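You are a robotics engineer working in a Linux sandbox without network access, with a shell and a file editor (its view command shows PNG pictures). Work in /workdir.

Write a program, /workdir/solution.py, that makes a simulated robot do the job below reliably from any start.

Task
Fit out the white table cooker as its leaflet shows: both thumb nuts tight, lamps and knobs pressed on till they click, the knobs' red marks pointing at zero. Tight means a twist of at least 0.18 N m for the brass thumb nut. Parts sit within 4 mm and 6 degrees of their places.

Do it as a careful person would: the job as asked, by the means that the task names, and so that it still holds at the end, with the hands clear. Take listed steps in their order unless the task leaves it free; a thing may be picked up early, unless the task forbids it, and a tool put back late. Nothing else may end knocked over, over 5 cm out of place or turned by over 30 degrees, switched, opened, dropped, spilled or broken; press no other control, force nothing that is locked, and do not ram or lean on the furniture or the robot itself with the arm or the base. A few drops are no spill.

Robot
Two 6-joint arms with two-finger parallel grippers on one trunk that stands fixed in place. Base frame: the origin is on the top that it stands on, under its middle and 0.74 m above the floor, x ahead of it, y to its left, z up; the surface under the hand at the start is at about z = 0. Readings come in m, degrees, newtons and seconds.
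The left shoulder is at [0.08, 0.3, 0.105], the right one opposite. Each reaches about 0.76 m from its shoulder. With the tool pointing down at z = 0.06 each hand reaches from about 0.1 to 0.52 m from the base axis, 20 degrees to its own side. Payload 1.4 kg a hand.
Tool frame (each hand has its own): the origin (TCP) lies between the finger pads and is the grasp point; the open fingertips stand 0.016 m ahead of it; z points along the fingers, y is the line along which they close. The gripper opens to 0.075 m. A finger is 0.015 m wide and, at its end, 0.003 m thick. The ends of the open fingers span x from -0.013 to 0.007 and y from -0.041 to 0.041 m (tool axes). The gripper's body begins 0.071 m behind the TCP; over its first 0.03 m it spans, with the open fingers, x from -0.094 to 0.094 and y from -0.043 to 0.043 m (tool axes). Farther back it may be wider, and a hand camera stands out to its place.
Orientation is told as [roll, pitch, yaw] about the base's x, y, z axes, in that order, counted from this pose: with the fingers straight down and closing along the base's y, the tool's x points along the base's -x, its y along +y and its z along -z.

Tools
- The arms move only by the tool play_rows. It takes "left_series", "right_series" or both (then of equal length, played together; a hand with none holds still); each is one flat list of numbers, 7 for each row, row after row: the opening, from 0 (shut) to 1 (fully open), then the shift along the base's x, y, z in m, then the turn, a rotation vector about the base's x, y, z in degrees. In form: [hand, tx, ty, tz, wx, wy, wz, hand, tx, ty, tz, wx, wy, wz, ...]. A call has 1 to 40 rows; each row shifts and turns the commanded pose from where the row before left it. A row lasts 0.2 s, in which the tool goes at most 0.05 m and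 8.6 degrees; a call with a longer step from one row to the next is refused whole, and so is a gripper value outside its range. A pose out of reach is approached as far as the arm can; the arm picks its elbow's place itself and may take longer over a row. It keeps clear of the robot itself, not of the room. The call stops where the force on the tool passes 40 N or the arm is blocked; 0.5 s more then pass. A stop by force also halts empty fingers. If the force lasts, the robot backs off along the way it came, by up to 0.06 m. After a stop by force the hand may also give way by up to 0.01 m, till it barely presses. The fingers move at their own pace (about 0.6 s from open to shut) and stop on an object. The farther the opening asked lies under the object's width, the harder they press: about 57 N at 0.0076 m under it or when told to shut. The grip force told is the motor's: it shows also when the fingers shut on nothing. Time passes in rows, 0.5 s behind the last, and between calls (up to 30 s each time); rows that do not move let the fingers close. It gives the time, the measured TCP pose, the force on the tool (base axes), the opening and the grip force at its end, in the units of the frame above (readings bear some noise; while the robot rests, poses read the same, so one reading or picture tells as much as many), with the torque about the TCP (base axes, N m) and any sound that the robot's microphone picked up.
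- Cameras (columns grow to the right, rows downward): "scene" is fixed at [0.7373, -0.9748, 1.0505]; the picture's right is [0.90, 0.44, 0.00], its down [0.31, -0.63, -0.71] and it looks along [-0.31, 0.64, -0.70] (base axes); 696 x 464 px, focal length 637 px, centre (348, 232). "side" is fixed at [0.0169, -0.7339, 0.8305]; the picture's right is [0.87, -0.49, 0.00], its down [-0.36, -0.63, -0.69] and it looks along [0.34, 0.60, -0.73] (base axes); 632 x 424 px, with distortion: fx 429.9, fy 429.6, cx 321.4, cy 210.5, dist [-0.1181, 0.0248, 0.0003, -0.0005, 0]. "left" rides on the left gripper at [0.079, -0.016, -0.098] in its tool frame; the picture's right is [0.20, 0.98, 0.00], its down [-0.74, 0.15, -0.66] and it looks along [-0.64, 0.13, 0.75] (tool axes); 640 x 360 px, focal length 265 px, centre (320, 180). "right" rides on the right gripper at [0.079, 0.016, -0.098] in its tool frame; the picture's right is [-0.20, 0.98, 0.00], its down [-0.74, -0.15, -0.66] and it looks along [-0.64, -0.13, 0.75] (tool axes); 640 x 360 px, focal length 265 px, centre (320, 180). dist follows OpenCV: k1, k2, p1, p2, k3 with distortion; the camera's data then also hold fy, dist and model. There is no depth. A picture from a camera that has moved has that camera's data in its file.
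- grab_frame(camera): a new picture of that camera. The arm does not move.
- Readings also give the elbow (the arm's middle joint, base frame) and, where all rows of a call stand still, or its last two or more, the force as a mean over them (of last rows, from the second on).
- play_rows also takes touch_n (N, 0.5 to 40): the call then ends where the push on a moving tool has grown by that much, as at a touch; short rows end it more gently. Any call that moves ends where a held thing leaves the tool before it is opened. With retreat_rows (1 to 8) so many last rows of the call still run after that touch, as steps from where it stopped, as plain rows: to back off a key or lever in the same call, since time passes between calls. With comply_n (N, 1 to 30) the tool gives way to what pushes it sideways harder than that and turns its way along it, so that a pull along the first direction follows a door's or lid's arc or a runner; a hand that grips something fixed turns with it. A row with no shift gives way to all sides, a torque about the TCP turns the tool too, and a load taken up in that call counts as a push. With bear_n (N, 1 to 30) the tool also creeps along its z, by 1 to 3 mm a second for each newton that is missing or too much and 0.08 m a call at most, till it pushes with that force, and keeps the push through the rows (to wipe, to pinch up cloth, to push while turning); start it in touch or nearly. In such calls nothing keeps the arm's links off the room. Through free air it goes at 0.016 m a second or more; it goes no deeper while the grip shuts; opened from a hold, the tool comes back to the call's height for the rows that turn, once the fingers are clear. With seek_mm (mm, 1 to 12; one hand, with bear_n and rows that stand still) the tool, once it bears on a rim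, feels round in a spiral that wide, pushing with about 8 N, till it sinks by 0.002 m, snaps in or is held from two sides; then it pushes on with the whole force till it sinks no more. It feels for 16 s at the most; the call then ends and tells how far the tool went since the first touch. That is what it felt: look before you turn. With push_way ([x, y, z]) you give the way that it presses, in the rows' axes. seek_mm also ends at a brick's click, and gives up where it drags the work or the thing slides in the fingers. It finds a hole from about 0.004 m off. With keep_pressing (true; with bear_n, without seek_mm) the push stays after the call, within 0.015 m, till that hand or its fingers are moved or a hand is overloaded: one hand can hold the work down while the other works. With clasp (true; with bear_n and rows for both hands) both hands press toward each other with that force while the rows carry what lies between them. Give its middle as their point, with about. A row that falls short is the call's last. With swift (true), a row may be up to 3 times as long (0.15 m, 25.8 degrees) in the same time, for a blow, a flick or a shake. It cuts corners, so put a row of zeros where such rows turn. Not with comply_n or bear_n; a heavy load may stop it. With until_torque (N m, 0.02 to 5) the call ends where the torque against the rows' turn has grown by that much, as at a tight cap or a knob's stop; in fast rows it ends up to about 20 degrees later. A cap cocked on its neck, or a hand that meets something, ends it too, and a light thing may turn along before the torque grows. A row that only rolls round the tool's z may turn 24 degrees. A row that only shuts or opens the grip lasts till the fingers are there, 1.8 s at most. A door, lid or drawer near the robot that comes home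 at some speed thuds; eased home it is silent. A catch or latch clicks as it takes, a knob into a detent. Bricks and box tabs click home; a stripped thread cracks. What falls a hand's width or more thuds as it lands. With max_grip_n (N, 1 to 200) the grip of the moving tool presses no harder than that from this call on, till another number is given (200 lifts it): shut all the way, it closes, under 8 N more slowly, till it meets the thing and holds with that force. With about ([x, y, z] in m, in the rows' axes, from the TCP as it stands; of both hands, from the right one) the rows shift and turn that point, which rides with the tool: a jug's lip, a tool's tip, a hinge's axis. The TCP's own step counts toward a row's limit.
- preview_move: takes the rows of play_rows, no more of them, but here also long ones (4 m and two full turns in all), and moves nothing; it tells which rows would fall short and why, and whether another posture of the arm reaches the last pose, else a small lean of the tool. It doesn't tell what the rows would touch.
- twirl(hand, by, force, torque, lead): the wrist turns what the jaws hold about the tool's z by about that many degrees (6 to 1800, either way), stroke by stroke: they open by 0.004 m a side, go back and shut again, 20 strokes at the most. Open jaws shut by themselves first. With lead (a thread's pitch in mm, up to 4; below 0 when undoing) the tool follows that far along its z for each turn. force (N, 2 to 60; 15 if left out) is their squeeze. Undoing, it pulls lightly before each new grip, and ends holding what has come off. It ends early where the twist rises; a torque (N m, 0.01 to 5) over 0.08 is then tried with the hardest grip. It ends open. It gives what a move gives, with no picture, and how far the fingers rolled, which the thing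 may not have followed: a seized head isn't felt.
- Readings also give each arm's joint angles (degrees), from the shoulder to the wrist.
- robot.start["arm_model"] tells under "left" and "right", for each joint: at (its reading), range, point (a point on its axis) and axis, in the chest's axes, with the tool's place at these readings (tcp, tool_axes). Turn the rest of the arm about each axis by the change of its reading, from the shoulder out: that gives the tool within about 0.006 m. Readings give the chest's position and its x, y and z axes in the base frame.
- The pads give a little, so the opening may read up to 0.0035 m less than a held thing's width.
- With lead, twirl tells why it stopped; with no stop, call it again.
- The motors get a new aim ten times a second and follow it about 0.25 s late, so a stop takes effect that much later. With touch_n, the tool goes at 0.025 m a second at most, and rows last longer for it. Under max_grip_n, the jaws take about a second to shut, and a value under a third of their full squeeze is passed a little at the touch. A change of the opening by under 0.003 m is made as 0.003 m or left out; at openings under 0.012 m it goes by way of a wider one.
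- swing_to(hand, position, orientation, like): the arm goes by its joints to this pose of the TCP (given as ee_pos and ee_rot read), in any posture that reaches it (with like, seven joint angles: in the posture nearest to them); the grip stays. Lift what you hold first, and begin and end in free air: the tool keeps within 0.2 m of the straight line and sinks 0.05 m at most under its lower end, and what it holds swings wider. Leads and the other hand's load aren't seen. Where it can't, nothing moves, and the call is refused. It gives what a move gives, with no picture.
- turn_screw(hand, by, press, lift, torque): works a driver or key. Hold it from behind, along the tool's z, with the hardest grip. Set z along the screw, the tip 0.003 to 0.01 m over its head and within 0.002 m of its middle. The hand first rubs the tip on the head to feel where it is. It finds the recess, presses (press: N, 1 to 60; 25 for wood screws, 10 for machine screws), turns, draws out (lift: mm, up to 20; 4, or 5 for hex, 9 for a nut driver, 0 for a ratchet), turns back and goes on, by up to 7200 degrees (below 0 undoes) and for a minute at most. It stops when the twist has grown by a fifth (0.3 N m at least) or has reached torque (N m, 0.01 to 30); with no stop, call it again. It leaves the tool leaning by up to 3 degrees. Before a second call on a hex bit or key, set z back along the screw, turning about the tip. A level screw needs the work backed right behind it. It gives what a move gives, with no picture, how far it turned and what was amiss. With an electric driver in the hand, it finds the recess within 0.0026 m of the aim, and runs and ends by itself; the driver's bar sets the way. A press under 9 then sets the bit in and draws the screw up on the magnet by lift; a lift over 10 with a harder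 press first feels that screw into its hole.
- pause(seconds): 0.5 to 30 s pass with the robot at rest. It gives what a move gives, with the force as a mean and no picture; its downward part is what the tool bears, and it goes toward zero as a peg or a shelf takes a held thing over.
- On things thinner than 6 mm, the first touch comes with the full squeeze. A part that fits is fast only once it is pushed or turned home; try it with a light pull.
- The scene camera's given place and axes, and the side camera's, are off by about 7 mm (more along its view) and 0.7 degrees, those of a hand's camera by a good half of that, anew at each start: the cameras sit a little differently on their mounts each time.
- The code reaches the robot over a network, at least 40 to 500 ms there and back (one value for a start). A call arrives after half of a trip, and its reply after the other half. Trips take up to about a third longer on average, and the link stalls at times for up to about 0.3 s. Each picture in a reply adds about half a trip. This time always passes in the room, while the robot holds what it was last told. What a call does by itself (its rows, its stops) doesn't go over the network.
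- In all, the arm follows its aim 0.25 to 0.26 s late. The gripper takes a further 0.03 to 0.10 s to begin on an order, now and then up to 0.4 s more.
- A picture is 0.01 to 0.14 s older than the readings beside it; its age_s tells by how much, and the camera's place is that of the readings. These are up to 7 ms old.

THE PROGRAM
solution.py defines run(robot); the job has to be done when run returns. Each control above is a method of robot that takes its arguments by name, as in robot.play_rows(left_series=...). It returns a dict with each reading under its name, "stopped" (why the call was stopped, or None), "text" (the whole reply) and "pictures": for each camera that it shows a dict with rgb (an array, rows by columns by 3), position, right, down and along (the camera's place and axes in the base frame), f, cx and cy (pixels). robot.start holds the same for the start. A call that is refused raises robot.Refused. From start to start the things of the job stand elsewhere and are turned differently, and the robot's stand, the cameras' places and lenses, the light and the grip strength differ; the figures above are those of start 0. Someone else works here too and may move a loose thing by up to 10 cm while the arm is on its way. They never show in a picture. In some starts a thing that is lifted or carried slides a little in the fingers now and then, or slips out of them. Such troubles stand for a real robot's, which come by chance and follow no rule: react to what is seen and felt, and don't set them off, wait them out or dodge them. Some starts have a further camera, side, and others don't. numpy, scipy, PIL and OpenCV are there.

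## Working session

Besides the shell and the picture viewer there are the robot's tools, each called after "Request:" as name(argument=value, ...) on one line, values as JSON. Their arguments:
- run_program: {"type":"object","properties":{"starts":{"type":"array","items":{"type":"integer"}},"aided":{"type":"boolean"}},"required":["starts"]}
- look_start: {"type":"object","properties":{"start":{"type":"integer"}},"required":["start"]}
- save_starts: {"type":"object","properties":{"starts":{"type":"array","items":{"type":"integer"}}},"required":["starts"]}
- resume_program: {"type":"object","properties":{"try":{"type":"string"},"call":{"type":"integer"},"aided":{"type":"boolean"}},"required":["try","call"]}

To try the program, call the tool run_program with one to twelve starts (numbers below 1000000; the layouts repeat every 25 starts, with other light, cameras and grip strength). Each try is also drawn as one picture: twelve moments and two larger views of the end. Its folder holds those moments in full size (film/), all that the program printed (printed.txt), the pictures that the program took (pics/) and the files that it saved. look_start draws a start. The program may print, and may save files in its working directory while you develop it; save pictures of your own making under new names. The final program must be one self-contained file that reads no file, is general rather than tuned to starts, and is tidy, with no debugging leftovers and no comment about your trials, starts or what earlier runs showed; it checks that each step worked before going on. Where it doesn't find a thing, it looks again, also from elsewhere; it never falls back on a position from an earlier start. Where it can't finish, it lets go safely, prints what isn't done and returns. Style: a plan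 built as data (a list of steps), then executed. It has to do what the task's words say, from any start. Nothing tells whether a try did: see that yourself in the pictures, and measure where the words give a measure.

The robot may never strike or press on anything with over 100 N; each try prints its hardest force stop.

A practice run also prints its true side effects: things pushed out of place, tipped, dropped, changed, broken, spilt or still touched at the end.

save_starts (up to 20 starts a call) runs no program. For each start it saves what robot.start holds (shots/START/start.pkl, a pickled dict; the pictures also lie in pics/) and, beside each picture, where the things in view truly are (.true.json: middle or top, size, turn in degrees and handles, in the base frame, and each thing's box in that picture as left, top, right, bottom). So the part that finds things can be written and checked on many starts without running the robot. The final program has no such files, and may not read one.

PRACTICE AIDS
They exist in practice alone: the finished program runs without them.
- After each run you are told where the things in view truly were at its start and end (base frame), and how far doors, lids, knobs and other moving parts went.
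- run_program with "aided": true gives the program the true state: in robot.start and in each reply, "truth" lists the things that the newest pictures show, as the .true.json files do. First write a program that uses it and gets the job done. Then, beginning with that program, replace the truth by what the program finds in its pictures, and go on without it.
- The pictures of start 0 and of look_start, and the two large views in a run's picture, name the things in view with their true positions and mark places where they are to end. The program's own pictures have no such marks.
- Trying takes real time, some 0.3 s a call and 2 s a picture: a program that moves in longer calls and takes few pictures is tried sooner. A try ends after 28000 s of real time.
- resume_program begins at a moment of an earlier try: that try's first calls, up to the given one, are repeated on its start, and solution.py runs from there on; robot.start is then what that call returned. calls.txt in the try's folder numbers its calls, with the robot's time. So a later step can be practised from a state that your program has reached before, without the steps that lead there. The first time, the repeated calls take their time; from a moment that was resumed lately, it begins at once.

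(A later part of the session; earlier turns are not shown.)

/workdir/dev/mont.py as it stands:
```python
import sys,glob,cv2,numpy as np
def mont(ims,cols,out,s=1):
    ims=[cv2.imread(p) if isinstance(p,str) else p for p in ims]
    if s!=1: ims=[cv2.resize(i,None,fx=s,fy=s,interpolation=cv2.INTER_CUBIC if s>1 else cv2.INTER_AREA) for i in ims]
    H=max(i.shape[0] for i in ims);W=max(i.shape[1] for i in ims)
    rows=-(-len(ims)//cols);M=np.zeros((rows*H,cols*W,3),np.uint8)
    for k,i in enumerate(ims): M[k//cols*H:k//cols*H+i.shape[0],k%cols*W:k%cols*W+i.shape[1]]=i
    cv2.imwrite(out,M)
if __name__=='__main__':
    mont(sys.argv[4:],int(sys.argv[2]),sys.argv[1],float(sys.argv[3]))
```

```bash
cd /workdir; ls shots | head -30 | tr '\n' ' '; ls shots/0 shots/0/pics; head -c 1500 shots/0/pics/*scene*.true.json; cat dev/rec.py; cat dev/t.sh; cat dev/m.py; cat dev/cfg.json; df -h /workdir | tail -1; du -sh runs
```

```text
0 1 10 11 12 13 14 15 16 17 18 19 2 20 21 22 23 24 3 4 5 6 7 8 9 shots/0:
pics
start.pkl

shots/0/pics:
000_left.json
000_left.png
000_left.true.json
000_right.json
000_right.png
000_right.true.json
000_scene.json
000_scene.png
000_scene.true.json
000_side.json
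000_side.png
000_side.true.json
{"time_s": 0.0, "things": [{"name": "table cooker pan", "centre": [0.335, -0.005, 0.027], "size": [0.406, 0.286, 0.053], "yaw": 88.0, "tilt": 0, "foot_top_z": [0.0, 0.053], "box": [283, 162, 473, 321]}, {"name": "support spring", "centre": [0.277, -0.455, 0.01], "size": [0.015, 0.015, 0.02], "yaw": 159.0, "tilt": 0, "foot_top_z": [0.0, 0.02], "box": [255, 371, 263, 383]}, {"name": "support spring", "centre": [0.41, -0.377, 0.018], "size": [0.015, 0.015, 0.02], "yaw": 119.0, "tilt": 0, "foot_top_z": [0.008, 0.028], "box": [336, 363, 344, 375]}, {"name": "support spring", "centre": [0.465, -0.37, 0.018], "size": [0.015, 0.015, 0.02], "yaw": -118.0, "tilt": 0, "foot_top_z": [0.008, 0.028], "box": [364, 371, 372, 383]}, {"name": "cooker element", "centre": [0.229, -0.345, 0.023], "size": [0.189, 0.165, 0.029], "yaw": 180.0, "tilt": 0, "foot_top_z": [0.008, 0.037], "box": [221, 289, 313, 363]}, {"name": "energy regulator", "centre": [0.463, 0.388, 0.032], "size": [0.042, 0.034, 0.047], "yaw": 111.0, "tilt": 0, "foot_top_z": [0.008, 0.055], "box": [481, 139, 496, 159]}, {"name": "support spring", "centre": [0.368, -0.355, 0.018], "size": [0.015, 0.015, 0.02], "yaw": -138.0, "tilt": 0, "foot_top_z": [0.008, 0.028], "box": [322, 346, 330, 358]}, {"name": "support spring", "centre": [0.349, -0.421, 0.018], "size": [0.015, 0.015, 0.02], "yaw": 59.0, "tilt": 0, "foot_top_z": [0.008, 0.028], "box": [297, 369, 305, 381]}, {"name": "support spring", "centre": [0.449, -0.426, 0.018], "size"# logging wrapper round the robot (development only)
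import pickle,cv2,numpy as np,time
class Log:
    def __init__(s,robot,path='log.pkl'):
        s._r=robot;s.start=robot.start;s.Refused=robot.Refused;s._f=open(path,'wb');s.n=0;s._put('start',{},robot.start)
    def _put(s,n,k,r):
        r=dict(r)
        if 'pictures' in r: r['pictures']={c:{**p,'rgb':cv2.imencode('.png',np.asarray(p['rgb']),[cv2.IMWRITE_PNG_COMPRESSION,1])[1]} for c,p in r['pictures'].items()}
        pickle.dump((n,k,r),s._f);s._f.flush()
    def note(s,**k): s._put('note',k,{})
    def __getattr__(s,n):
        def f(**k):
            try: r=getattr(s._r,n)(**k)
            except s.Refused as e: s._put(n,k,{'refused':str(e)});raise
            s.n+=1;s._put(n,k,r);return r
        return f
def read(d,pics=True):
    out=[]
    with open(d+'/log.pkl','rb') as f:
        while True:
            try: n,k,r=pickle.load(f)
            except Exception: break
            if pics:
                for p in r.get('pictures',{}).values(): p['rgb']=cv2.imdecode(p['rgb'],1)
            out.append((n,k,r))
    return out
# t.sh run-glob from-step [lines] [extra exclusion]: filtered trace
f=$(ls -d /workdir/runs/$1 | tail -1)/trace.txt
awk -v s="===== $2 " 'index($0,s){p=1} p' $f | grep -v "${4:-pan sup\|in hand}" | head -${3:-40} | cut -c1-${W:-210}
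# montage of debug crops: run-dir cols scale numbers...
import sys; sys.path.insert(0,'/workdir/dev')
from mont import mont
import glob
d=glob.glob('/workdir/runs/'+sys.argv[1])[0];N=[]
for a in sys.argv[4:]:
    N+=list(range(int(a.split('-')[0]),int(a.split('-')[-1])+1))
mont([f'{d}/dbg/{n}.jpg' for n in N],int(sys.argv[2]),'/workdir/v/a.png',float(sys.argv[3]))
{"steps": {"51": [12, 13, 15, 16, 14], "56": [8, 9, 12, 17, 18, 13], "57": [12, 13, 15, 16, 14], "58": [0, 1, 2, 10, 6, 7], "61": [8, 9, 12, 17, 18, 13], "62": [6, 7, 8, 9, 12, 15, 18], "65": [0, 1, 2, 10, 6, 7], "67": [12, 13, 15, 16, 14], "69": [8, 9, 12, 17, 18, 13], "73": [6, 7, 8, 9, 12, 15, 18], "53": [0, 1, 2, 10, 6, 7], "52": [6, 7, 8, 9, 12, 15, 18]}, "mode": {"51": 0, "52": 1, "53": 2, "56": 0, "57": 1, "58": 2, "61": 0, "62": 1, "65": 2, "67": 0, "69": 1, "73": 2}}/dev/vda        252G  5.9G   76G   8% /
3.1G	runs
```

View /workdir/start0/pics/000_scene.png

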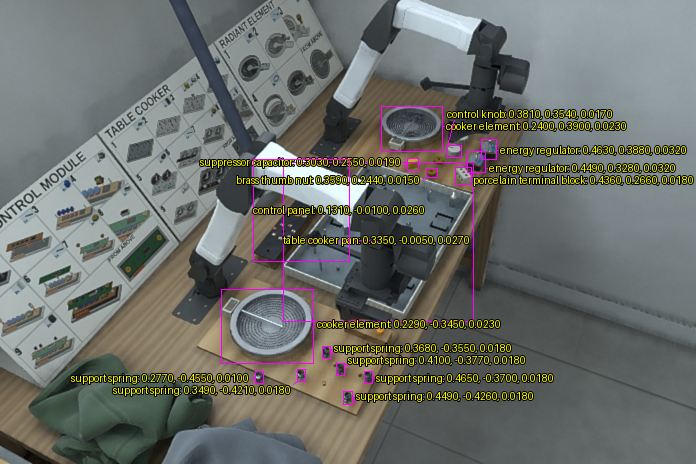

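```bash
cd /workdir; W=170 sh dev/t.sh 013_start69 8 70 'pan sup\|plan\|WIGG\|SEEK'
```

```text
  68 ===== 8 right regulator
  70 track energy regulator sup 0.69/0.68 n 349 mean 3.5 moved [1.1 0.2 0.1 | 0.1 -0.3 -0.3] #1
  71 grip off [-1.0 -0.3 -2.5 | 0.2 0.0 0.1]
  73 grip off [-0.8 -0.0 0.2 | 0.0 -0.3 -0.2]
  74 width 41.8 of 42.0 force 28 [-0.4 -0.4 1.5 | -0.2 -0.2 -0.2]
  76 track energy regulator sup 0.64/0.64 n 242 mean 2.4 moved [0.6 0.2 0.0 | -0.0 -1.0 -0.5] #2
  76 in hand [-0.6 -0.2 -0.0 | 0.5 -0.8 0.5]
  76 goal quality -9.0
  76 stopover 1.0 3.0 [0.326 0.11  0.008]
  81 track energy regulator sup 0.67/0.66 n 296 mean 1.2 moved [0.5 0.6 0.0 | 0.0 0.0 0.4] #3
  84 track energy regulator sup 0.75/0.78 n 227 mean 1.7 moved [-1.6 0.0 0.0 | 0.0 0.0 -0.4] #4
  85 grip off [1.3 -2.3 -2.9 | 0.4 0.2 -0.1]
  87 grip off [-0.5 0.0 1.4 | 0.0 -0.1 -0.1]
  88 width 33.6 of 34.0 force 31 [-0.4 0.6 3.0 | -0.1 -0.2 0.2]
  90 track energy regulator sup 0.72/0.55 n 157 mean 1.4 moved [-0.0 0.1 0.6 | 0.2 0.5 -0.3] #5
  90 in hand [-0.1 -0.1 -0.6 | 0.1 -0.5 0.3]
  90 goal quality 1.42
  92 track energy regulator sup 0.58/0.44 n 152 mean 0.7 moved [-0.0 0.1 0.2 | 0.3 -0.3 0.0] #6
  92 in hand [-0.1 0.0 -0.2 | 0.3 -0.4 -0.0]
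  93 stab 0 [-1.3 0.7 6.0 | 0.1 -0.3 0.1] [1.1, 1.5, 7.2]
  94 track energy regulator sup 0.55/0.45 n 149 mean 0.9 moved [-0.1 0.1 0.1 | 0.3 0.2 0.0] #7
  94 in hand [-0.1 0.1 -0.1 | -0.2 -0.3 -0.0]
  94 seen [-1.7 1.1 7.1 | 0.5 -0.1 0.2] high 6.8 7.3 early 0
left_ee_pos: [0.3163, 0.3942, 0.1517]
left_ee_rot: [0.5, -2.8, 19.9]
left_contact_force: [-0.9, 0.0, -0.9]
left_mean force: [0.17, -0.06, -0.26]
left_moment: [0.03, 0.04, -0.02]
left_grip_width: 0.0487
left_grip_force: 0.1
left_joint angles: [-19.9, 7.5, 0.0, 90.1, 79.6, 90.5, 0.0]
left_elbow: [0.1109, 0.319, 0.367]
right_ee_pos: [0.4252, -0.0958, 0.035]
right_ee_rot: [0.3, -0.4, 86.1]
ri
  95 stab 1 [-1.3 1.8 6.9 | 0.6 0.5 0.6] [1.0, 1.4, 5.5]
  96 track energy regulator sup 0.57/0.42 n 155 mean 0.6 moved [0.2 -0.3 0.0 | -0.5 -0.5 -0.1] #8
  96 in hand [0.3 -0.2 -0.0 | 0.5 0.4 0.1]
  96 seen [-1.4 1.7 7.2 | 0.2 0.1 0.4] high 7.1 7.3 early 0
  99 stab 2 [1.6 -7.1 7.3 | -0.8 -0.6 -0.6] [1.9, 1.7, 6.7]
 100 track energy regulator sup 0.62/0.62 n 144 mean 0.9 moved [-0.1 0.2 0.0 | 0.5 0.1 -0.1] #9
 100 in hand [-0.2 0.1 -0.0 | -0.2 -0.5 0.1]
 100 seen [1.9 -7.3 7.5 | -0.5 -0.6 -0.6] high 7.1 7.8 early 0
left_ee_pos: [0.3165, 0.3942, 0.1524]
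left_ee_rot: [0.4, -2.9, 19.9]
left_contact_force: [0.2, 0.7, 0.8]
left_mean force: [0.15, 0.02, -0.08]
left_moment: [0.02, 0.0, -0.01]
left_grip_width: 0.0487
left_grip_force: 0.0
left_joint angles: [-19.9, 7.4, 0.0, 90.0, 79.6, 90.4, 0.0]
left_elbow: [0.1111, 0.3181, 0.3671]
right_ee_pos: [0.426, -0.1028, 0.0343]
right_ee_rot: [-1.2, -0.3, 85.8]
rig
 101 stab 3 [0.8 -8.5 6.7 | 0.1 -1.4 -0.3] [-2.3, -1.3, 4.8]
 102 track energy regulator sup 0.65/0.36 n 160 mean -0.2 moved [-0.1 -0.3 0.3 | -0.2 -0.0 -0.1] #10
 102 track energy regulator sup 0.65/0.35 n 160 mean -0.2 moved [-0.1 -0.3 0.3 | -0.2 -0.0 -0.2] #11
 102 seen [1.2 -8.5 6.9 | 0.1 -1.4 -0.2] high 6.4 7.4 early 0
 105 stab 4 [-2.1 0.7 8.8 | 0.6 -0.2 0.1] [0.4, 0.7, 5.5]
 106 track energy regulator sup 0.61/0.40 n 151 mean 0.9 moved [0.0 -0.3 0.3 | -0.3 -0.2 -0.1] #12
 106 in hand [0.3 -0.0 -0.3 | 0.2 0.3 0.1]
 106 seen [-3.1 1.3 7.9 | 0.5 -0.2 0.1] high 7.7 8.2 early 0
left_ee_pos: [0.3165, 0.3944, 0.1529]
left_ee_rot: [0.4, -3.0, 20.0]
left_contact_force: [-0.5, -0.3, -0.4]
left_mean force: [0.25, -0.02, -0.16]
left_moment: [0.02, -0.01, -0.03]
left_grip_width: 0.0487
left_grip_force: 0.1
```

```bash
cd /workdir; for s in 69 73 58 62; do echo == $s; grep -a "=====\| stab \| seen \|TROUBLE\|CHECK" runs/013_start$s/trace.txt | cut -c1-100 | awk '/=====/{print} / stab /{s=$0} / seen /{sub(/ *[0-9]+ seen/,""); print substr(s,1,55) " seen" $0} /TROUBLE|CHECK/{print}' | head -42; done
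```

```text
== 69
  68 ===== 8 right regulator
  93 stab 0 [-1.3 0.7 6.0 | 0.1 -0.3 0.1] [1.1, 1.5, 7. seen [-1.7 1.1 7.1 | 0.5 -0.1 0.2] high 6.8 7.3 early 0
  95 stab 1 [-1.3 1.8 6.9 | 0.6 0.5 0.6] [1.0, 1.4, 5.5 seen [-1.4 1.7 7.2 | 0.2 0.1 0.4] high 7.1 7.3 early 0
  99 stab 2 [1.6 -7.1 7.3 | -0.8 -0.6 -0.6] [1.9, 1.7,  seen [1.9 -7.3 7.5 | -0.5 -0.6 -0.6] high 7.1 7.8 early 0
 101 stab 3 [0.8 -8.5 6.7 | 0.1 -1.4 -0.3] [-2.3, -1.3, seen [1.2 -8.5 6.9 | 0.1 -1.4 -0.2] high 6.4 7.4 early 0
 105 stab 4 [-2.1 0.7 8.8 | 0.6 -0.2 0.1] [0.4, 0.7, 5. seen [-3.1 1.3 7.9 | 0.5 -0.2 0.1] high 7.7 8.2 early 0
 107 stab 5 [-3.7 3.1 7.4 | -0.3 -2.0 -0.2] [-1.1, -1.3 seen [-2.8 1.6 8.2 | -0.5 -2.2 -0.5] high 7.5 9.0 early 0
 111 stab 6 [-2.6 3.3 8.3 | 0.6 0.1 0.3] [1.2, 1.8, 6.0 seen [-3.2 4.2 7.6 | 0.6 -0.1 0.3] high 7.4 7.9 early 0
 113 stab 7 [-5.7 7.1 7.5 | 0.6 -3.3 1.1] [-2.5, -0.6,  seen [-4.6 6.4 8.0 | 0.6 -3.4 1.1] high 6.7 9.2 early 0
 117 stab 8 [-2.9 -4.1 7.7 | -0.2 0.4 -0.5] [1.0, 1.2,  seen [-4.2 -3.7 7.1 | -0.4 0.6 -0.4] high 6.8 7.4 early 0
 119 stab 9 [-4.7 -2.9 7.1 | -0.0 -1.4 0.8] [-2.6, -1.5 seen [-4.2 -3.4 8.1 | -0.1 -1.4 0.9] high 7.7 8.6 early 0
 120 TROUBLE the energy regulator does not go into its place
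 125 stab 0 [-0.4 0.4 7.1 | 0.2 0.1 0.1] [1.1, 0.3, 8.4 seen [-0.9 0.7 7.3 | 0.8 0.4 0.2] high 6.9 7.7 early 0
 127 stab 1 [-0.3 0.4 1.7 | 0.8 0.4 0.2] [-0.3, -0.6, - seen [0.5 0.8 0.7 | 1.1 0.4 0.2] high 0.2 1.2 early 0
 131 CHECK right regulator [0.4 -0.2 0.0 | 0.1 -0.0 0.3]
 131 ===== 9 left regulator
 143 stab 0 [-2.9 1.4 6.0 | -0.4 0.4 -0.1] [1.0, -0.1,  seen [-2.7 1.4 6.6 | -0.2 -0.1 -0.2] high 6.5 6.7 early 0
 145 stab 1 [-1.5 3.2 6.7 | -1.0 -1.5 -0.4] [-0.8, -1.3 seen [-2.2 0.9 6.2 | -1.4 -1.7 -0.7] high 5.1 7.1 early 0
 149 stab 2 [-3.2 4.3 6.4 | 0.3 0.5 0.3] [1.5, -0.6, 6. seen [-2.6 6.2 6.2 | 0.7 0.5 0.8] high 5.8 6.6 early 0
 151 stab 3 [-2.2 6.4 5.9 | -0.9 -1.6 0.8] [-0.2, 0.4,  seen [-2.6 4.5 6.2 | -1.3 -1.6 0.8] high 5.3 7.2 early 0
 155 stab 4 [-2.6 2.4 6.6 | -0.0 0.2 0.4] [2.9, -0.2, 4 seen [-1.9 4.5 6.4 | 0.1 0.1 0.3] high 6.4 6.5 early 0
 157 stab 5 [-1.9 5.0 5.8 | -1.2 -1.5 -0.2] [-1.4, 0.4, seen [-2.9 2.7 5.8 | -1.4 -1.4 -0.7] high 4.9 6.7 early 0
 161 stab 6 [-3.1 1.4 6.1 | 0.1 0.2 -0.2] [1.9, -1.2, 5 seen [-2.6 2.6 5.7 | -0.0 0.3 0.2] high 5.5 5.8 early 0
 163 stab 7 [-1.4 2.6 5.9 | -1.4 -3.5 -0.4] [2.2, -2.8, seen [-1.2 0.9 6.0 | -1.7 -3.2 -0.6] high 4.5 7.5 early 0
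 167 stab 8 [-6.6 5.6 6.1 | 0.2 1.5 0.7] [1.8, -1.1, 4. seen [-7.2 8.5 6.7 | 1.1 2.1 0.7] high 5.8 7.7 early 0
 169 stab 9 [-8.8 9.4 5.0 | 5.6 2.3 1.2] [-2.3, 4.5, 3. seen [-7.5 11.6 5.5 | 5.9 2.1 1.0] high 2.6 8.2 early 0
 170 TROUBLE the energy regulator does not go into its place
 175 stab 0 [-1.1 -1.8 6.3 | -0.5 0.2 -0.1] [-0.1, -0.5 seen [-1.1 -1.7 6.6 | -0.9 -0.2 -0.0] high 6.1 7.0 early 0
 177 stab 1 [-2.6 -3.2 5.4 | 0.7 -4.9 0.1] [0.7, 0.8, 4 seen [0.7 -1.3 5.4 | 0.7 -5.0 0.4] high 3.5 7.3 early 0
 181 stab 2 [-3.5 2.2 6.5 | -0.4 0.7 0.4] [1.3, -1.7, 3 seen [-7.3 -0.4 6.3 | -0.4 0.8 -0.2] high 5.9 6.7 early 0
 183 stab 3 [-6.2 1.0 6.2 | -1.1 -1.3 -0.5] [-3.3, 1.0, seen [-6.5 -0.6 6.9 | -1.2 -1.4 -0.8] high 6.0 7.7 early 0
 187 stab 4 [0.4 -1.2 7.3 | -0.2 -0.3 -0.1] [2.0, -1.4, seen [2.2 1.6 6.8 | -1.0 -0.1 0.4] high 6.4 7.2 early 0
 189 stab 5 [3.5 0.9 5.4 | -2.6 -3.2 -0.3] [1.1, -3.8,  seen [3.6 -0.8 5.4 | -2.6 -3.5 -0.3] high 3.5 7.3 early 0
 193 stab 6 [-4.4 3.1 6.6 | 0.2 0.9 0.5] [0.8, -0.4, 7. seen [-5.6 4.0 7.0 | 1.1 0.9 0.1] high 6.3 7.6 early 0
 195 stab 7 [-5.3 5.1 7.7 | -0.0 -1.9 -1.2] [-0.7, 0.0, seen [-4.8 3.2 7.8 | -0.2 -2.3 -1.3] high 7.1 8.5 early 0
 199 stab 8 [-2.1 3.5 7.5 | 0.1 0.1 0.5] [1.3, -0.4, 3. seen [-2.9 5.4 7.1 | 0.4 0.0 0.8] high 6.9 7.3 early 0
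 201 stab 9 [-0.7 8.7 6.8 | -0.8 -1.8 0.2] [-1.9, 0.3,  seen [-1.3 6.6 7.2 | -0.9 -2.0 -0.1] high 6.3 8.1 early 0
 202 TROUBLE the energy regulator does not go into its place
 207 stab 0 [-0.9 -2.1 6.7 | -0.2 -0.4 0.2] [0.2, -0.4, seen [-0.3 -1.9 7.3 | -1.0 -0.1 -0.2] high 6.8 7.7 early 0
 209 stab 1 [-1.0 1.0 0.7 | -1.7 -0.8 -0.9] [1.4, -0.9, seen [-1.0 -0.3 -0.4 | -2.1 -0.6 -1.0] high -1.4 0.6 early 0
 213 CHECK left regulator [-1.0 0.7 0.0 | -0.1 -0.0 -0.5]
 213 ===== 12 control panel
== 73
  66 ===== 6 capacitor
  94 stab 0 [-1.3 0.2 4.6 | 0.4 -0.3 0.3] [0.2, 1.1, 3. seen [-1.6 -0.5 4.0 | 0.4 -0.0 -0.5] high 3.9 4.1 early 2
  96 stab 1 [-0.6 0.1 -0.7 | 0.7 -0.2 -0.3] [-1.2, -1.7 seen [-0.3 -0.5 -0.6 | 0.7 -0.6 -0.3] high -0.8 -0.4 early 2
 100 CHECK capacitor [-0.0 -0.7 -0.0 | -0.1 -0.0 0.2]
 100 ===== 7 terminal block
 110 stab 0 [-0.5 0.3 7.7 | 0.1 0.4 -0.2] [-0.7, -1.6,  seen [-0.6 0.3 8.2 | 0.3 0.8 -0.4] high 8.0 8.4 early 0
 112 stab 1 [0.2 0.7 1.6 | 0.1 -0.2 -0.2] [0.5, 1.5, 2. seen [-0.2 -0.0 1.5 | -1.1 -0.0 -0.6] high 1.1 1.9 early 0
 116 CHECK terminal block [-0.2 0.1 0.0 | -0.0 -0.0 -0.6]
 116 ===== 8 right regulator
 125 stab 0 [0.7 -0.4 -1.0 | -0.1 -0.4 -0.2] [2.1, -1.9 seen [1.1 -0.5 -1.1 | -0.1 -2.1 -0.9] high -1.8 -0.5 early 2
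 129 CHECK right regulator [0.7 0.1 0.2 | 0.1 -0.5 -0.4]
 129 ===== 9 left regulator
 143 TROUBLE the fingers do not get down round the energy regulator
 171 stab 0 [-0.8 -0.2 4.2 | -0.0 0.0 0.2] [2.5, -0.4,  seen [-1.0 0.0 4.8 | 0.1 0.4 0.1] high 4.6 4.9 early 2
 173 stab 1 [-1.0 0.2 4.6 | -0.4 -0.4 0.0] [-0.2, -0.5, seen [-0.9 -0.5 4.6 | -0.5 -0.6 -0.0] high 4.2 4.9 early 2
 176 stab 2 [-5.3 1.8 4.3 | 0.3 0.5 -0.2] [3.1, -1.3, 7 seen [-4.9 2.4 4.4 | 0.2 0.6 -0.0] high 4.1 4.6 early 2
 178 stab 3 [-3.4 1.8 4.6 | -0.1 -0.1 -0.0] [-1.2, 0.5, seen [-3.5 1.5 4.7 | -0.2 -0.1 -0.1] high 4.6 4.8 early 2
 181 stab 4 [-1.2 0.8 4.4 | 0.1 0.1 0.3] [3.1, 0.3, 6.3 seen [-1.6 0.5 4.3 | 0.1 0.4 0.3] high 4.1 4.5 early 2
 183 stab 5 [-1.7 0.4 4.4 | -0.6 -0.6 -0.2] [-2.2, 0.0, seen [-1.3 0.1 5.0 | -0.6 -0.5 -0.1] high 4.6 5.4 early 2
 186 stab 6 [-3.5 0.9 5.0 | 0.1 0.3 0.1] [2.2, -0.1, 6. seen [-3.5 2.2 4.6 | 0.2 0.3 0.2] high 4.4 4.8 early 2
 188 stab 7 [-3.4 1.7 4.7 | 0.0 0.1 0.0] [-0.6, 0.6, 3. seen [-3.1 1.4 4.9 | -0.0 0.1 0.0] high 4.9 5.0 early 2
 191 stab 8 [-3.1 1.6 4.6 | 0.2 0.3 -0.1] [2.6, -0.5, 7 seen [-3.0 2.0 4.6 | 0.2 0.3 -0.1] high 4.4 4.7 early 2
 193 stab 9 [-3.3 1.9 4.8 | -0.3 -0.5 -0.1] [-0.9, 1.1, seen [-3.5 1.5 4.7 | -0.3 -0.5 -0.1] high 4.5 5.0 early 2
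 194 TROUBLE the energy regulator does not go into its place
 197 stab 0 [-5.1 2.7 3.7 | 0.1 -0.0 0.1] [0.4, 0.6, 6. seen [-5.0 2.7 4.6 | -0.0 0.2 0.0] high 4.5 4.7 early 2
 199 stab 1 [-4.1 1.3 5.2 | -0.2 -0.3 -0.1] [0.2, 1.3,  seen [-4.3 0.8 5.0 | -0.3 -0.2 -0.1] high 4.9 5.2 early 2
 202 stab 2 [-5.1 0.8 4.5 | 0.0 0.6 -0.1] [3.1, -1.2, 7 seen [-4.5 2.2 4.6 | 0.2 0.6 0.1] high 4.4 4.8 early 2
 204 stab 3 [-5.0 1.2 4.9 | -0.1 -0.0 -0.2] [-0.2, 1.3, seen [-4.4 2.3 4.8 | -0.2 -0.0 0.0] high 4.7 4.9 early 2
 207 stab 4 [-4.9 2.1 4.5 | 0.1 0.2 -0.1] [2.3, 0.1, 8. seen [-5.2 2.0 4.7 | 0.1 0.3 -0.1] high 4.6 4.8 early 2
 209 stab 5 [-4.1 1.0 4.7 | -0.2 -0.5 0.0] [-1.4, 0.6,  seen [-3.9 1.2 4.4 | -0.3 -0.4 0.1] high 4.2 4.6 early 2
 212 stab 6 [-5.7 2.5 4.3 | 0.2 0.3 -0.0] [1.2, 0.8, 8. seen [-5.6 3.1 4.6 | 0.5 0.3 0.1] high 4.3 4.8 early 2
 214 stab 7 [-3.8 2.9 4.7 | 0.1 -0.1 -0.2] [-1.8, 1.4,  seen [-4.0 2.0 4.8 | 0.1 -0.1 -0.3] high 4.8 4.9 early 2
 217 stab 8 [-3.1 3.4 4.8 | 0.2 0.2 0.3] [1.4, -0.6, 7. seen [-4.1 1.3 4.6 | 0.2 0.3 0.1] high 4.4 4.8 early 2
 219 stab 9 [-4.1 1.6 4.7 | -0.3 -0.6 -0.2] [-1.6, 0.7, seen [-4.3 1.4 4.8 | -0.4 -0.7 -0.2] high 4.5 5.2 early 2
 220 TROUBLE the energy regulator does not go into its place
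 223 stab 0 [-3.6 -0.8 4.1 | -0.1 -0.5 -0.5] [2.1, -1.4 seen [-3.2 -0.5 4.6 | -0.1 -0.3 -0.4] high 4.5 4.7 early 2
 225 stab 1 [-3.5 -1.0 4.7 | -0.6 -0.6 -0.1] [-0.4, 0.0 seen [-3.1 -0.6 4.5 | -0.8 -0.6 -0.2] high 4.0 5.0 early 2
 228 stab 2 [-3.4 1.0 4.9 | -0.1 -0.1 0.0] [1.5, 0.3, 4 seen [-3.2 2.0 4.9 | 0.2 -0.2 0.2] high 4.8 5.1 early 2
 230 stab 3 [-3.2 1.8 4.8 | -0.3 -0.5 -0.1] [-2.0, 1.1, seen [-3.1 1.8 4.9 | -0.4 -0.5 -0.1] high 4.7 5.2 early 2
 233 stab 4 [-2.3 2.1 5.0 | 0.0 -0.3 -0.3] [2.6, 0.1, 6 seen [-2.4 2.6 5.0 | 0.1 -0.2 -0.3] high 5.0 5.1 early 2
 235 stab 5 [-2.4 2.3 5.4 | -0.3 -0.9 -0.2] [0.9, -0.3, seen [-2.1 2.0 5.4 | -0.2 -0.8 -0.1] high 5.0 5.7 early 2
 238 stab 6 [-4.5 5.5 4.6 | 0.2 0.3 0.2] [1.5, 0.1, 7.1 seen [-5.6 3.4 4.7 | 0.1 0.2 -0.2] high 4.6 4.8 early 2
== 58
  66 ===== 0 spring 1
  75 stab 0 [-0.1 0.3 -0.5 | 0.3 0.4 0.0] [1.3, 0.7, 4. seen [0.3 0.3 -0.3 | 0.8 0.8 0.1] high -0.4 -0.2 early 0
  79 CHECK spring 1 [0.1 0.7 -0.0 | -0.0 -0.0 0.1]
  79 ===== 1 spring 2
  88 stab 0 [-0.7 0.1 -0.4 | 0.2 -0.0 -0.2] [-0.9, -1.0 seen [0.0 0.6 0.1 | 0.2 -0.7 -0.5] high 0.0 0.2 early 0
  92 CHECK spring 2 [0.3 -1.1 -0.0 | 0.0 0.1 -0.2]
  92 ===== 2 spring 3
 101 stab 0 [-1.2 1.0 0.6 | 0.1 0.0 0.1] [0.2, 2.0, 3.8 seen [-1.4 1.5 -0.0 | -0.1 -0.9 0.2] high -0.1 0.1 early 0
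 105 CHECK spring 3 [-0.1 0.3 0.0 | -0.0 -0.0 -0.1]
 105 ===== 10 right element
 114 stab 0 [-3.5 0.8 2.4 | 0.1 0.9 0.1] [1.8, 1.4, -0. seen [-4.2 0.3 5.4 | 0.5 2.7 0.4] high 1.5 10.4 early 0
 116 stab 1 [-5.3 0.7 6.5 | 1.0 0.6 0.1] [0.9, 0.8, 2.1 seen [-4.6 1.2 7.4 | 0.4 1.8 -3.0] high 4.8 10.9 early 0
 119 stab 2 [1.2 1.2 -0.4 | 0.2 -0.3 -0.2] [0.4, -0.7,  seen [1.3 2.3 -3.2 | -0.0 -1.5 0.2] high -5.9 -1.1 early 0
 123 CHECK right element [0.5 -2.0 -0.1 | -0.0 -0.1 -2.7]
 123 ===== 6 capacitor
 133 stab 0 [-3.7 -2.5 5.3 | -0.3 -0.2 -0.5] [-0.1, -1. seen [-3.5 -0.7 3.2 | 0.5 0.5 -0.2] high 3.1 3.4 early 0
 137 CHECK capacitor [-2.0 -2.5 0.0 | -0.0 -0.0 -0.4]
 137 TROUBLE the capacitor does not sit in its place
 146 stab 0 [2.6 0.7 5.2 | -0.8 -0.8 0.4] [0.1, 1.2, 3. seen [1.9 0.4 3.5 | 0.6 -0.9 0.2] high 3.2 3.7 early 2
 148 stab 1 [3.1 -1.3 3.5 | -0.8 -1.4 -0.3] [-0.2, 0.1, seen [2.6 -2.3 2.7 | -1.1 -1.4 -0.3] high 2.2 3.1 early 2
 151 stab 2 [-0.9 -0.8 2.6 | -0.1 -0.2 -0.2] [0.4, 0.4, seen [-1.0 -0.8 2.4 | -0.1 -0.3 -0.2] high 2.4 2.5 early 2
 153 stab 3 [0.7 -1.8 1.8 | -0.7 -0.6 0.0] [-0.1, -0.5, seen [0.5 -2.8 1.2 | -0.8 -0.6 -0.1] high 0.9 1.4 early 2
 157 CHECK capacitor [0.3 1.3 -0.0 | 0.1 0.0 -0.3]
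 157 ===== 7 terminal block
 198 stab 0 [3.0 0.9 7.5 | 0.0 -0.3 0.2] [0.3, -1.9, 8. seen [3.2 1.5 7.8 | 0.6 -0.4 -0.1] high 7.5 8.1 early 0
 200 stab 1 [3.2 2.1 8.5 | -0.4 -0.9 -0.2] [-0.2, 0.6,  seen [2.6 2.1 8.8 | -0.5 -0.6 -0.3] high 8.5 9.1 early 0
 203 stab 2 [0.7 0.0 8.3 | -0.3 -0.4 -0.1] [0.7, -1.9,  seen [0.9 0.0 8.6 | -0.2 0.2 0.1] high 8.5 8.7 early 0
 205 stab 3 [2.0 1.0 8.3 | -0.8 -0.7 -0.2] [-0.5, 0.9,  seen [0.6 0.6 8.5 | -0.7 -0.6 -0.5] high 8.1 8.9 early 0
 208 stab 4 [0.4 -0.8 8.6 | -0.4 -0.2 -0.1] [-0.8, -1.5 seen [2.1 -0.5 8.4 | -0.8 -0.1 0.1] high 8.1 8.7 early 0
 210 stab 5 [1.9 -0.6 8.4 | -1.3 -0.8 -0.1] [-0.6, 1.4, seen [2.5 -0.5 8.5 | -1.2 -1.3 -0.3] high 7.8 9.1 early 0
 213 stab 6 [2.5 0.7 8.2 | -0.1 -0.0 0.2] [-0.8, -1.8,  seen [0.8 0.0 8.3 | -0.0 0.3 0.1] high 8.2 8.4 early 0
 215 stab 7 [1.1 0.5 8.2 | -1.1 -0.8 0.1] [-0.3, 1.1, 5 seen [0.6 0.6 8.4 | -1.1 -0.8 0.2] high 7.9 8.9 early 0
 218 stab 8 [-0.2 0.2 8.3 | -0.5 -0.2 -0.4] [-0.5, -0.4 seen [-0.2 0.1 8.1 | -0.0 -0.2 -0.4] high 8.0 8.1 early 0
 220 stab 9 [0.7 0.7 8.4 | -0.9 -0.6 -0.2] [-0.7, 0.9,  seen [0.1 0.4 8.6 | -1.2 -0.5 -0.2] high 8.1 9.1 early 0
 221 TROUBLE the terminal block does not go into its place
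 224 stab 0 [-0.5 1.1 5.8 | -0.0 0.1 -0.0] [0.0, -0.7,  seen [-0.6 0.9 6.3 | 0.3 -0.4 -0.1] high 6.1 6.5 early 2
 226 stab 1 [0.2 1.2 6.3 | -0.1 -0.5 0.1] [-1.1, 0.6, 3 seen [-0.5 0.8 6.3 | 0.1 -0.5 -0.1] high 6.2 6.4 early 2
 229 stab 2 [0.6 -2.7 6.6 | -0.5 -0.2 -0.2] [-0.4, 0.3, seen [2.6 -1.9 6.4 | -0.5 -0.3 -0.1] high 6.2 6.7 early 2
 231 stab 3 [1.8 -2.1 6.6 | -1.2 -0.8 0.0] [-1.1, 0.6,  seen [2.7 -1.8 6.6 | -1.2 -1.0 0.3] high 6.0 7.2 early 2
 234 stab 4 [0.3 -0.5 6.2 | -0.1 -0.1 -0.1] [0.1, -0.6, seen [0.2 -0.2 5.8 | -0.1 0.2 0.1] high 5.7 5.9 early 2
 236 stab 5 [0.6 0.2 5.8 | -0.6 -0.7 -0.1] [-0.6, 0.2,  seen [0.1 0.1 6.3 | -0.4 -0.4 -0.2] high 6.1 6.5 early 2
 239 stab 6 [1.9 -0.1 6.7 | -0.4 -0.2 0.2] [-0.3, -1.0, seen [-0.0 -1.2 6.3 | -0.6 0.0 -0.2] high 6.1 6.5 early 2
== 62
  66 ===== 6 capacitor
  92 TROUBLE the capacitor was not where it had been
 101 TROUBLE the left arm was stopped: stopped in row 4 (left hand): the arm was blocked; the comman
 123 stab 0 [1.5 0.8 5.7 | -0.1 -0.4 -0.1] [3.1, -2.5,  seen [0.7 -0.6 5.8 | -2.0 -0.9 -0.5] high 5.2 6.3 early 2
 125 stab 1 [1.1 -0.4 4.4 | -4.2 -3.6 -1.9] [-0.5, -0.9 seen [1.0 -0.1 4.3 | -2.0 -3.5 -1.7] high 3.4 5.2 early 2
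 129 stab 2 [-5.1 2.6 5.1 | 0.1 0.6 0.4] [0.9, -1.1, 5. seen [-4.5 5.1 4.6 | 0.7 1.3 1.0] high 4.3 5.0 early 2
 131 stab 3 [-5.5 2.9 4.0 | -0.2 -1.7 0.3] [-0.6, 0.1,  seen [-4.5 2.2 2.9 | -0.5 -1.9 0.5] high 2.6 3.3 early 2
 135 stab 4 [-1.1 2.8 3.7 | -0.2 0.2 0.3] [0.7, -0.7, 3 seen [-1.7 2.9 4.2 | -0.0 -0.1 -0.3] high 4.2 4.2 early 2
 137 stab 5 [0.5 3.6 3.7 | -3.9 -4.9 -1.2] [-0.3, -0.9, seen [0.3 0.4 4.4 | -1.7 -5.4 -1.4] high 3.3 5.5 early 2
 141 stab 6 [-8.3 6.1 4.8 | 0.8 1.3 0.5] [0.0, 0.6, 4.1 seen [-7.7 9.5 4.2 | -1.1 1.5 0.9] high 3.7 4.6 early 2
 143 stab 7 [-7.5 7.9 4.0 | -3.8 -2.0 0.4] [-1.4, 1.9,  seen [-5.9 9.1 4.8 | -4.1 -2.2 0.7] high 3.5 5.9 early 2
 147 stab 8 [-2.3 5.7 5.2 | 0.8 0.1 0.3] [1.9, -2.1, 3. seen [-4.4 4.0 4.0 | 0.7 1.0 0.5] high 3.7 4.3 early 2
 149 stab 9 [-2.4 4.9 4.2 | -3.3 -2.8 -1.1] [1.4, -1.7, seen [-2.5 2.7 4.8 | -3.6 -3.8 -1.7] high 3.4 6.1 early 2
 150 TROUBLE the capacitor does not go into its place
 155 stab 0 [-3.1 -0.6 5.4 | 0.3 0.1 -0.4] [1.4, -2.0,  seen [-3.0 0.3 4.9 | -0.3 0.2 -0.4] high 4.8 5.0 early 0
 157 stab 1 [-4.8 -0.5 4.9 | -0.9 -1.0 -0.7] [-1.2, 1.0 seen [-4.2 -0.4 4.7 | -1.2 -0.9 -0.6] high 4.3 5.1 early 0
 161 stab 2 [-4.8 3.6 4.4 | 0.7 0.7 0.0] [0.4, -1.5, 6. seen [-5.0 2.9 4.5 | 0.6 0.2 -0.0] high 4.3 4.6 early 0
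 163 stab 3 [-4.5 2.7 4.5 | -0.7 -1.9 -0.1] [-0.2, -0.2 seen [-3.7 3.1 4.7 | -0.8 -2.1 -0.1] high 4.2 5.1 early 0
 167 stab 4 [-3.3 2.5 5.1 | 0.5 0.7 -0.0] [1.1, -1.3, 6 seen [-4.5 1.7 4.7 | 0.7 1.1 -0.2] high 4.4 5.0 early 0
 169 stab 5 [-4.8 0.6 4.1 | -1.3 -1.0 -0.9] [-1.0, 1.8, seen [-3.5 1.4 4.6 | -1.5 -1.2 -0.8] high 4.1 5.1 early 0
 173 stab 6 [-4.7 2.9 4.5 | 0.6 0.9 0.4] [0.5, -0.5, 6. seen [-5.1 2.7 4.2 | 0.8 0.8 0.5] high 3.9 4.5 early 0
 175 stab 7 [-4.8 1.7 4.5 | -0.5 -1.8 -0.6] [0.3, 0.3,  seen [-3.9 1.9 4.5 | -0.6 -1.9 -0.6] high 4.1 4.9 early 0
 179 stab 8 [-4.7 4.0 4.2 | 1.0 1.0 -0.1] [-0.1, -0.2,  seen [-6.2 3.0 4.0 | 1.1 1.1 -0.0] high 3.6 4.4 early 0
 181 stab 9 [-5.5 2.6 4.1 | -1.4 -1.5 -0.6] [0.0, -0.5, seen [-5.1 2.3 4.4 | -1.8 -1.6 -0.5] high 3.8 5.0 early 0
 182 TROUBLE the capacitor does not go into its place
 187 stab 0 [0.5 2.7 3.8 | 0.5 -0.3 0.2] [1.1, -1.7, 7. seen [0.7 2.8 4.1 | -1.4 -0.7 0.2] high 3.7 4.5 early 0
 189 stab 1 [-0.9 1.3 4.0 | -2.8 -1.0 -0.4] [-1.3, 1.4, seen [0.2 2.0 3.1 | -3.1 -0.9 -0.0] high 2.3 3.9 early 0
 193 stab 2 [-0.7 3.0 3.0 | 0.7 -0.3 0.0] [2.2, -1.3, 7 seen [-1.9 2.7 4.1 | 1.2 -0.6 0.0] high 3.8 4.4 early 0
 195 stab 3 [-0.8 3.1 4.0 | -0.7 -2.3 -0.5] [1.0, -1.6, seen [-1.4 1.7 4.3 | -1.0 -2.3 -0.5] high 3.7 4.8 early 0
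 199 stab 4 [-6.9 6.1 4.1 | 1.1 1.2 0.1] [-0.8, 0.2, 7. seen [-6.2 7.2 4.0 | 1.3 1.3 0.5] high 3.5 4.5 early 0
 201 stab 5 [-7.4 5.9 4.1 | -0.0 -0.1 1.1] [-0.7, 0.8,  seen [-7.2 5.5 3.0 | 0.0 -0.3 1.2] high 2.9 3.0 early 0
 205 CHECK capacitor [-4.5 4.9 0.0 | 0.0 0.0 0.7]
 205 TROUBLE the capacitor does not sit in its place
 229 stab 0 [-2.0 -1.6 1.6 | -0.1 0.0 -0.3] [1.5, -2.0, seen [-1.8 0.2 1.3 | 0.4 0.4 0.1] high 1.2 1.5 early 0
 233 CHECK capacitor [-0.6 1.7 -0.0 | 0.0 -0.0 0.3]
 233 ===== 7 terminal block
 242 stab 0 [-0.8 0.2 6.8 | -0.1 -0.3 -0.3] [0.8, -1.3, seen [-0.7 1.4 7.7 | 1.3 -0.0 -0.2] high 7.2 8.2 early 0
 244 stab 1 [-0.8 1.5 2.4 | 0.0 -2.6 0.3] [-0.5, 0.4, 0 seen [-1.3 -0.1 2.1 | -1.6 -2.6 0.1] high 1.0 3.2 early 0
 248 CHECK terminal block [-0.6 0.3 -0.0 | -0.0 0.0 -0.2]
 248 ===== 8 right regulator
 263 stab 0 [-0.6 -0.0 1.5 | -0.5 -0.2 0.1] [1.1, -0.1, seen [-0.8 -0.5 2.1 | -0.4 -0.6 0.0] high 1.8 2.4 early 0
 267 CHECK right regulator [-0.4 -1.4 0.1 | -0.2 0.0 0.4]
```

```bash
cd /workdir; ls runs | sed 's/_start.*//' | uniq -c | tr '\n' ' '; ls runs/009*/; grep -l "relanding\|re-land\|creep" dev/*.py; cat dev/t8.py | head -30; head -c 2500 runs/009*/printed.txt | head -40
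```

```text
      1 003       1 004       1 005       6 006       3 007       1 008       1 009       1 010      12 011       1 012      12 013 calls.txt
film
film.png
log.pkl
pics
printed.txt
solution.py
from t5 import *
import t5,bun
t5.near=lambda W,X,n: bun.near(W,X,n,.36)
def el(g): return hoop(g.ri,g.ro,(g.hf,g.hr),'panel',top='ring',step=4*MM)+hoop(g.ro,g.R,(g.h0,g.hd),'steel',step=4*MM)+[drum(g.ri+1,(0,g.hf),'coil',sides=32,step=FAR),box((g.x0,g.x1),(-g.y,g.y),(g.z0,g.z1),'wall',top='rim'),box((g.x0+3,g.x1-3),(-g.y+3,g.y-3),(g.z1-1,g.z1+.5),'steel')]
I=insts('element',180,0,off=.012,n=14)
for i in I: i['firm']=stiffness([3*MM,3*MM,.4*MM],[.2*DEG,.2*DEG,3*DEG])
P=dict(ri=69,ro=81,hf=12,hr=28,R=82.5,h0=0,hd=20,x0=-101,x1=-85,y=18,z0=4,z1=25);P={a:b+.013 for a,b in P.items()}
P,sh=bundle(el,P,list(P),I,(8,6,4,3,2,2))
print([(i['s'],len(i['views']),round(i['fit'].support,2),(gap(i['T'],i['T0'])[:3]/MM).round(1)) for i in I])
ims=[]
for i in I:
  for w in i['views']:
    for X in([-.09,0,.015],[0,.08,.015],[0,-.08,.015],[.08,0,.015]):
      Y=apply(i['T'],X);d=unit(w.eye-Y);n=i['T'][:3,:3]@unit(np.array(X)*[1,1,0])
      if w.shows(w.project(Y),40): ims.append((-(d@n+(.5 if X[0]<0 else 0))+norm(w.eye-Y)*3,crop(w,[(sh,i['T'])],Y,.035)))
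ims.sort(key=lambda a:a[0]);mont([a[1] for a in ims[:15]],5,'v/a.png')
after swing [ 0.001  0.151 -0.263  0.087 -0.198 -0.   ]
[3, 4, 5] fast up [0.14 0.19 0.13] dn [-0.22 -0.1  -0.16] sd [0.105 0.077 0.15 ] others [0.08 0.05 0.16]
[3, 4, 5] mid up [-0.   -0.04  0.19] dn [-0.1  -0.07  0.05] sd [0.089 0.108 0.147] others [0.13 0.11 0.08]
[3, 4, 5] slow up [ 0.16 -0.18  0.1 ] dn [-0.12  0.03  0.03] sd [0.167 0.094 0.15 ] others [0.15 0.04 0.14]
[3, 4, 5] big up [-0.    0.07  0.04] dn [-0.13  0.04  0.16] sd [0.122 0.123 0.199] others [0.11 0.08 0.14]
[3, 4, 5] ring up [0.05 0.03 0.02] dn [0.04 0.09 0.11] sd [0.117 0.06  0.094] others [0.14 0.13 0.2 ]
[0, 2] fast up [-0.32 -0.26] dn [ 0.08 -0.21] sd [0.059 0.243] others [0.05 0.32 0.15 0.08]
[0, 2] mid up [-0.22 -0.13] dn [-0.06 -0.17] sd [0.101 0.234] others [0.07 0.28 0.06 0.07]
[0, 2] slow up [-0.13 -0.26] dn [-0.12 -0.06] sd [0.062 0.188] others [0.08 0.2  0.03 0.11]
[0, 2] big up [-0.2   0.17] dn [-0.09 -0.29] sd [0.057 0.165] others [0.06 0.21 0.12 0.04]
[0, 2] ring up [-0.25 -0.38] dn [-0.24 -0.14] sd [0.029 0.244] others [0.11 0.23 0.1  0.04]
stab 1 [-0.06  1.57  0.09 -0.03  0.09 -0.13] -0.34
stab 1 [ 0.02  1.11  0.08 -0.18  0.07 -0.02] -0.5
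stab 2 [-0.07  2.13  0.26 -0.17  0.01 -0.03] -0.08
stab 2 [ 0.2   1.59  0.07 -0.16 -0.1  -0.  ] -0.35
stab 4 [0.01 2.29 0.21 0.02 0.07 0.1 ] 0.18
stab 4 [0.   1.68 0.17 0.07 0.05 0.1 ] -0.32
stab 8 [ 0.07  1.72  0.15 -0.26 -0.01 -0.07] -0.07
stab 8 [-0.01  2.25  0.1   0.18  0.07  0.01] 0.12
after swing [-0.173  0.072  0.01  -0.108 -0.096  0.273]
[3, 4, 5] fast up [0.24 0.1  0.1 ] dn [-0.11  0.   -0.02] sd [0.118 0.115 0.164] others [0.12 0.08 0.06]
[3, 4, 5] mid up [-0.04 -0.05 -0.01] dn [-0.08  0.02  0.01] sd [0.065 0.114 0.136] others [0.17 0.05 0.09]
[3, 4, 5] slow up [-0.07  0.02  0.12] dn [-0.05  0.08  0.08] sd [0.108 0.124 0.208] others [0.22 0.02 0.05]
[3, 4, 5] big up [ 0.04 -0.02  0.11] dn [-0.05 -0.01  0.08] sd [0.213 0.095 0.155] others [0.13 0.06 0.1 ]
[3, 4, 5] ring up [0.08 0.04 0.07] dn [ 0.09 -0.04 -0.01] sd [0.099 0.105 0.088] others [0.14 0.08 0.12]
[0, 2] fast up [-0.21  0.1 ] dn [ 0.13 -0.  ] sd [0.113 0.287] others [0.04 0.16 0.09 0.09]
[0, 2] mid up [-0.11  0.19] dn [-0.05 -0.07] sd [0.128 0.21 ] others [0.09 0.21 0.07 0.11]
[0, 2] slow up [-0.15  0.27] dn [-0.02 -0.31] sd [0.084 0.228] others [0.05 0.16 0.08 0.1 ]
[0, 2] big up [-0.06  0.08] dn [-0.1  -0.13] sd [0.017 0.15 ] others [0.09 0.26 0.14 0.12]
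[0, 2] ring up [-0.01 -0.12] dn [ 0.08 -0.08] sd [0.103 0.078] others [0.06 0.24 0.1  0.14]
stab 1 [ 0.01  2.1
```

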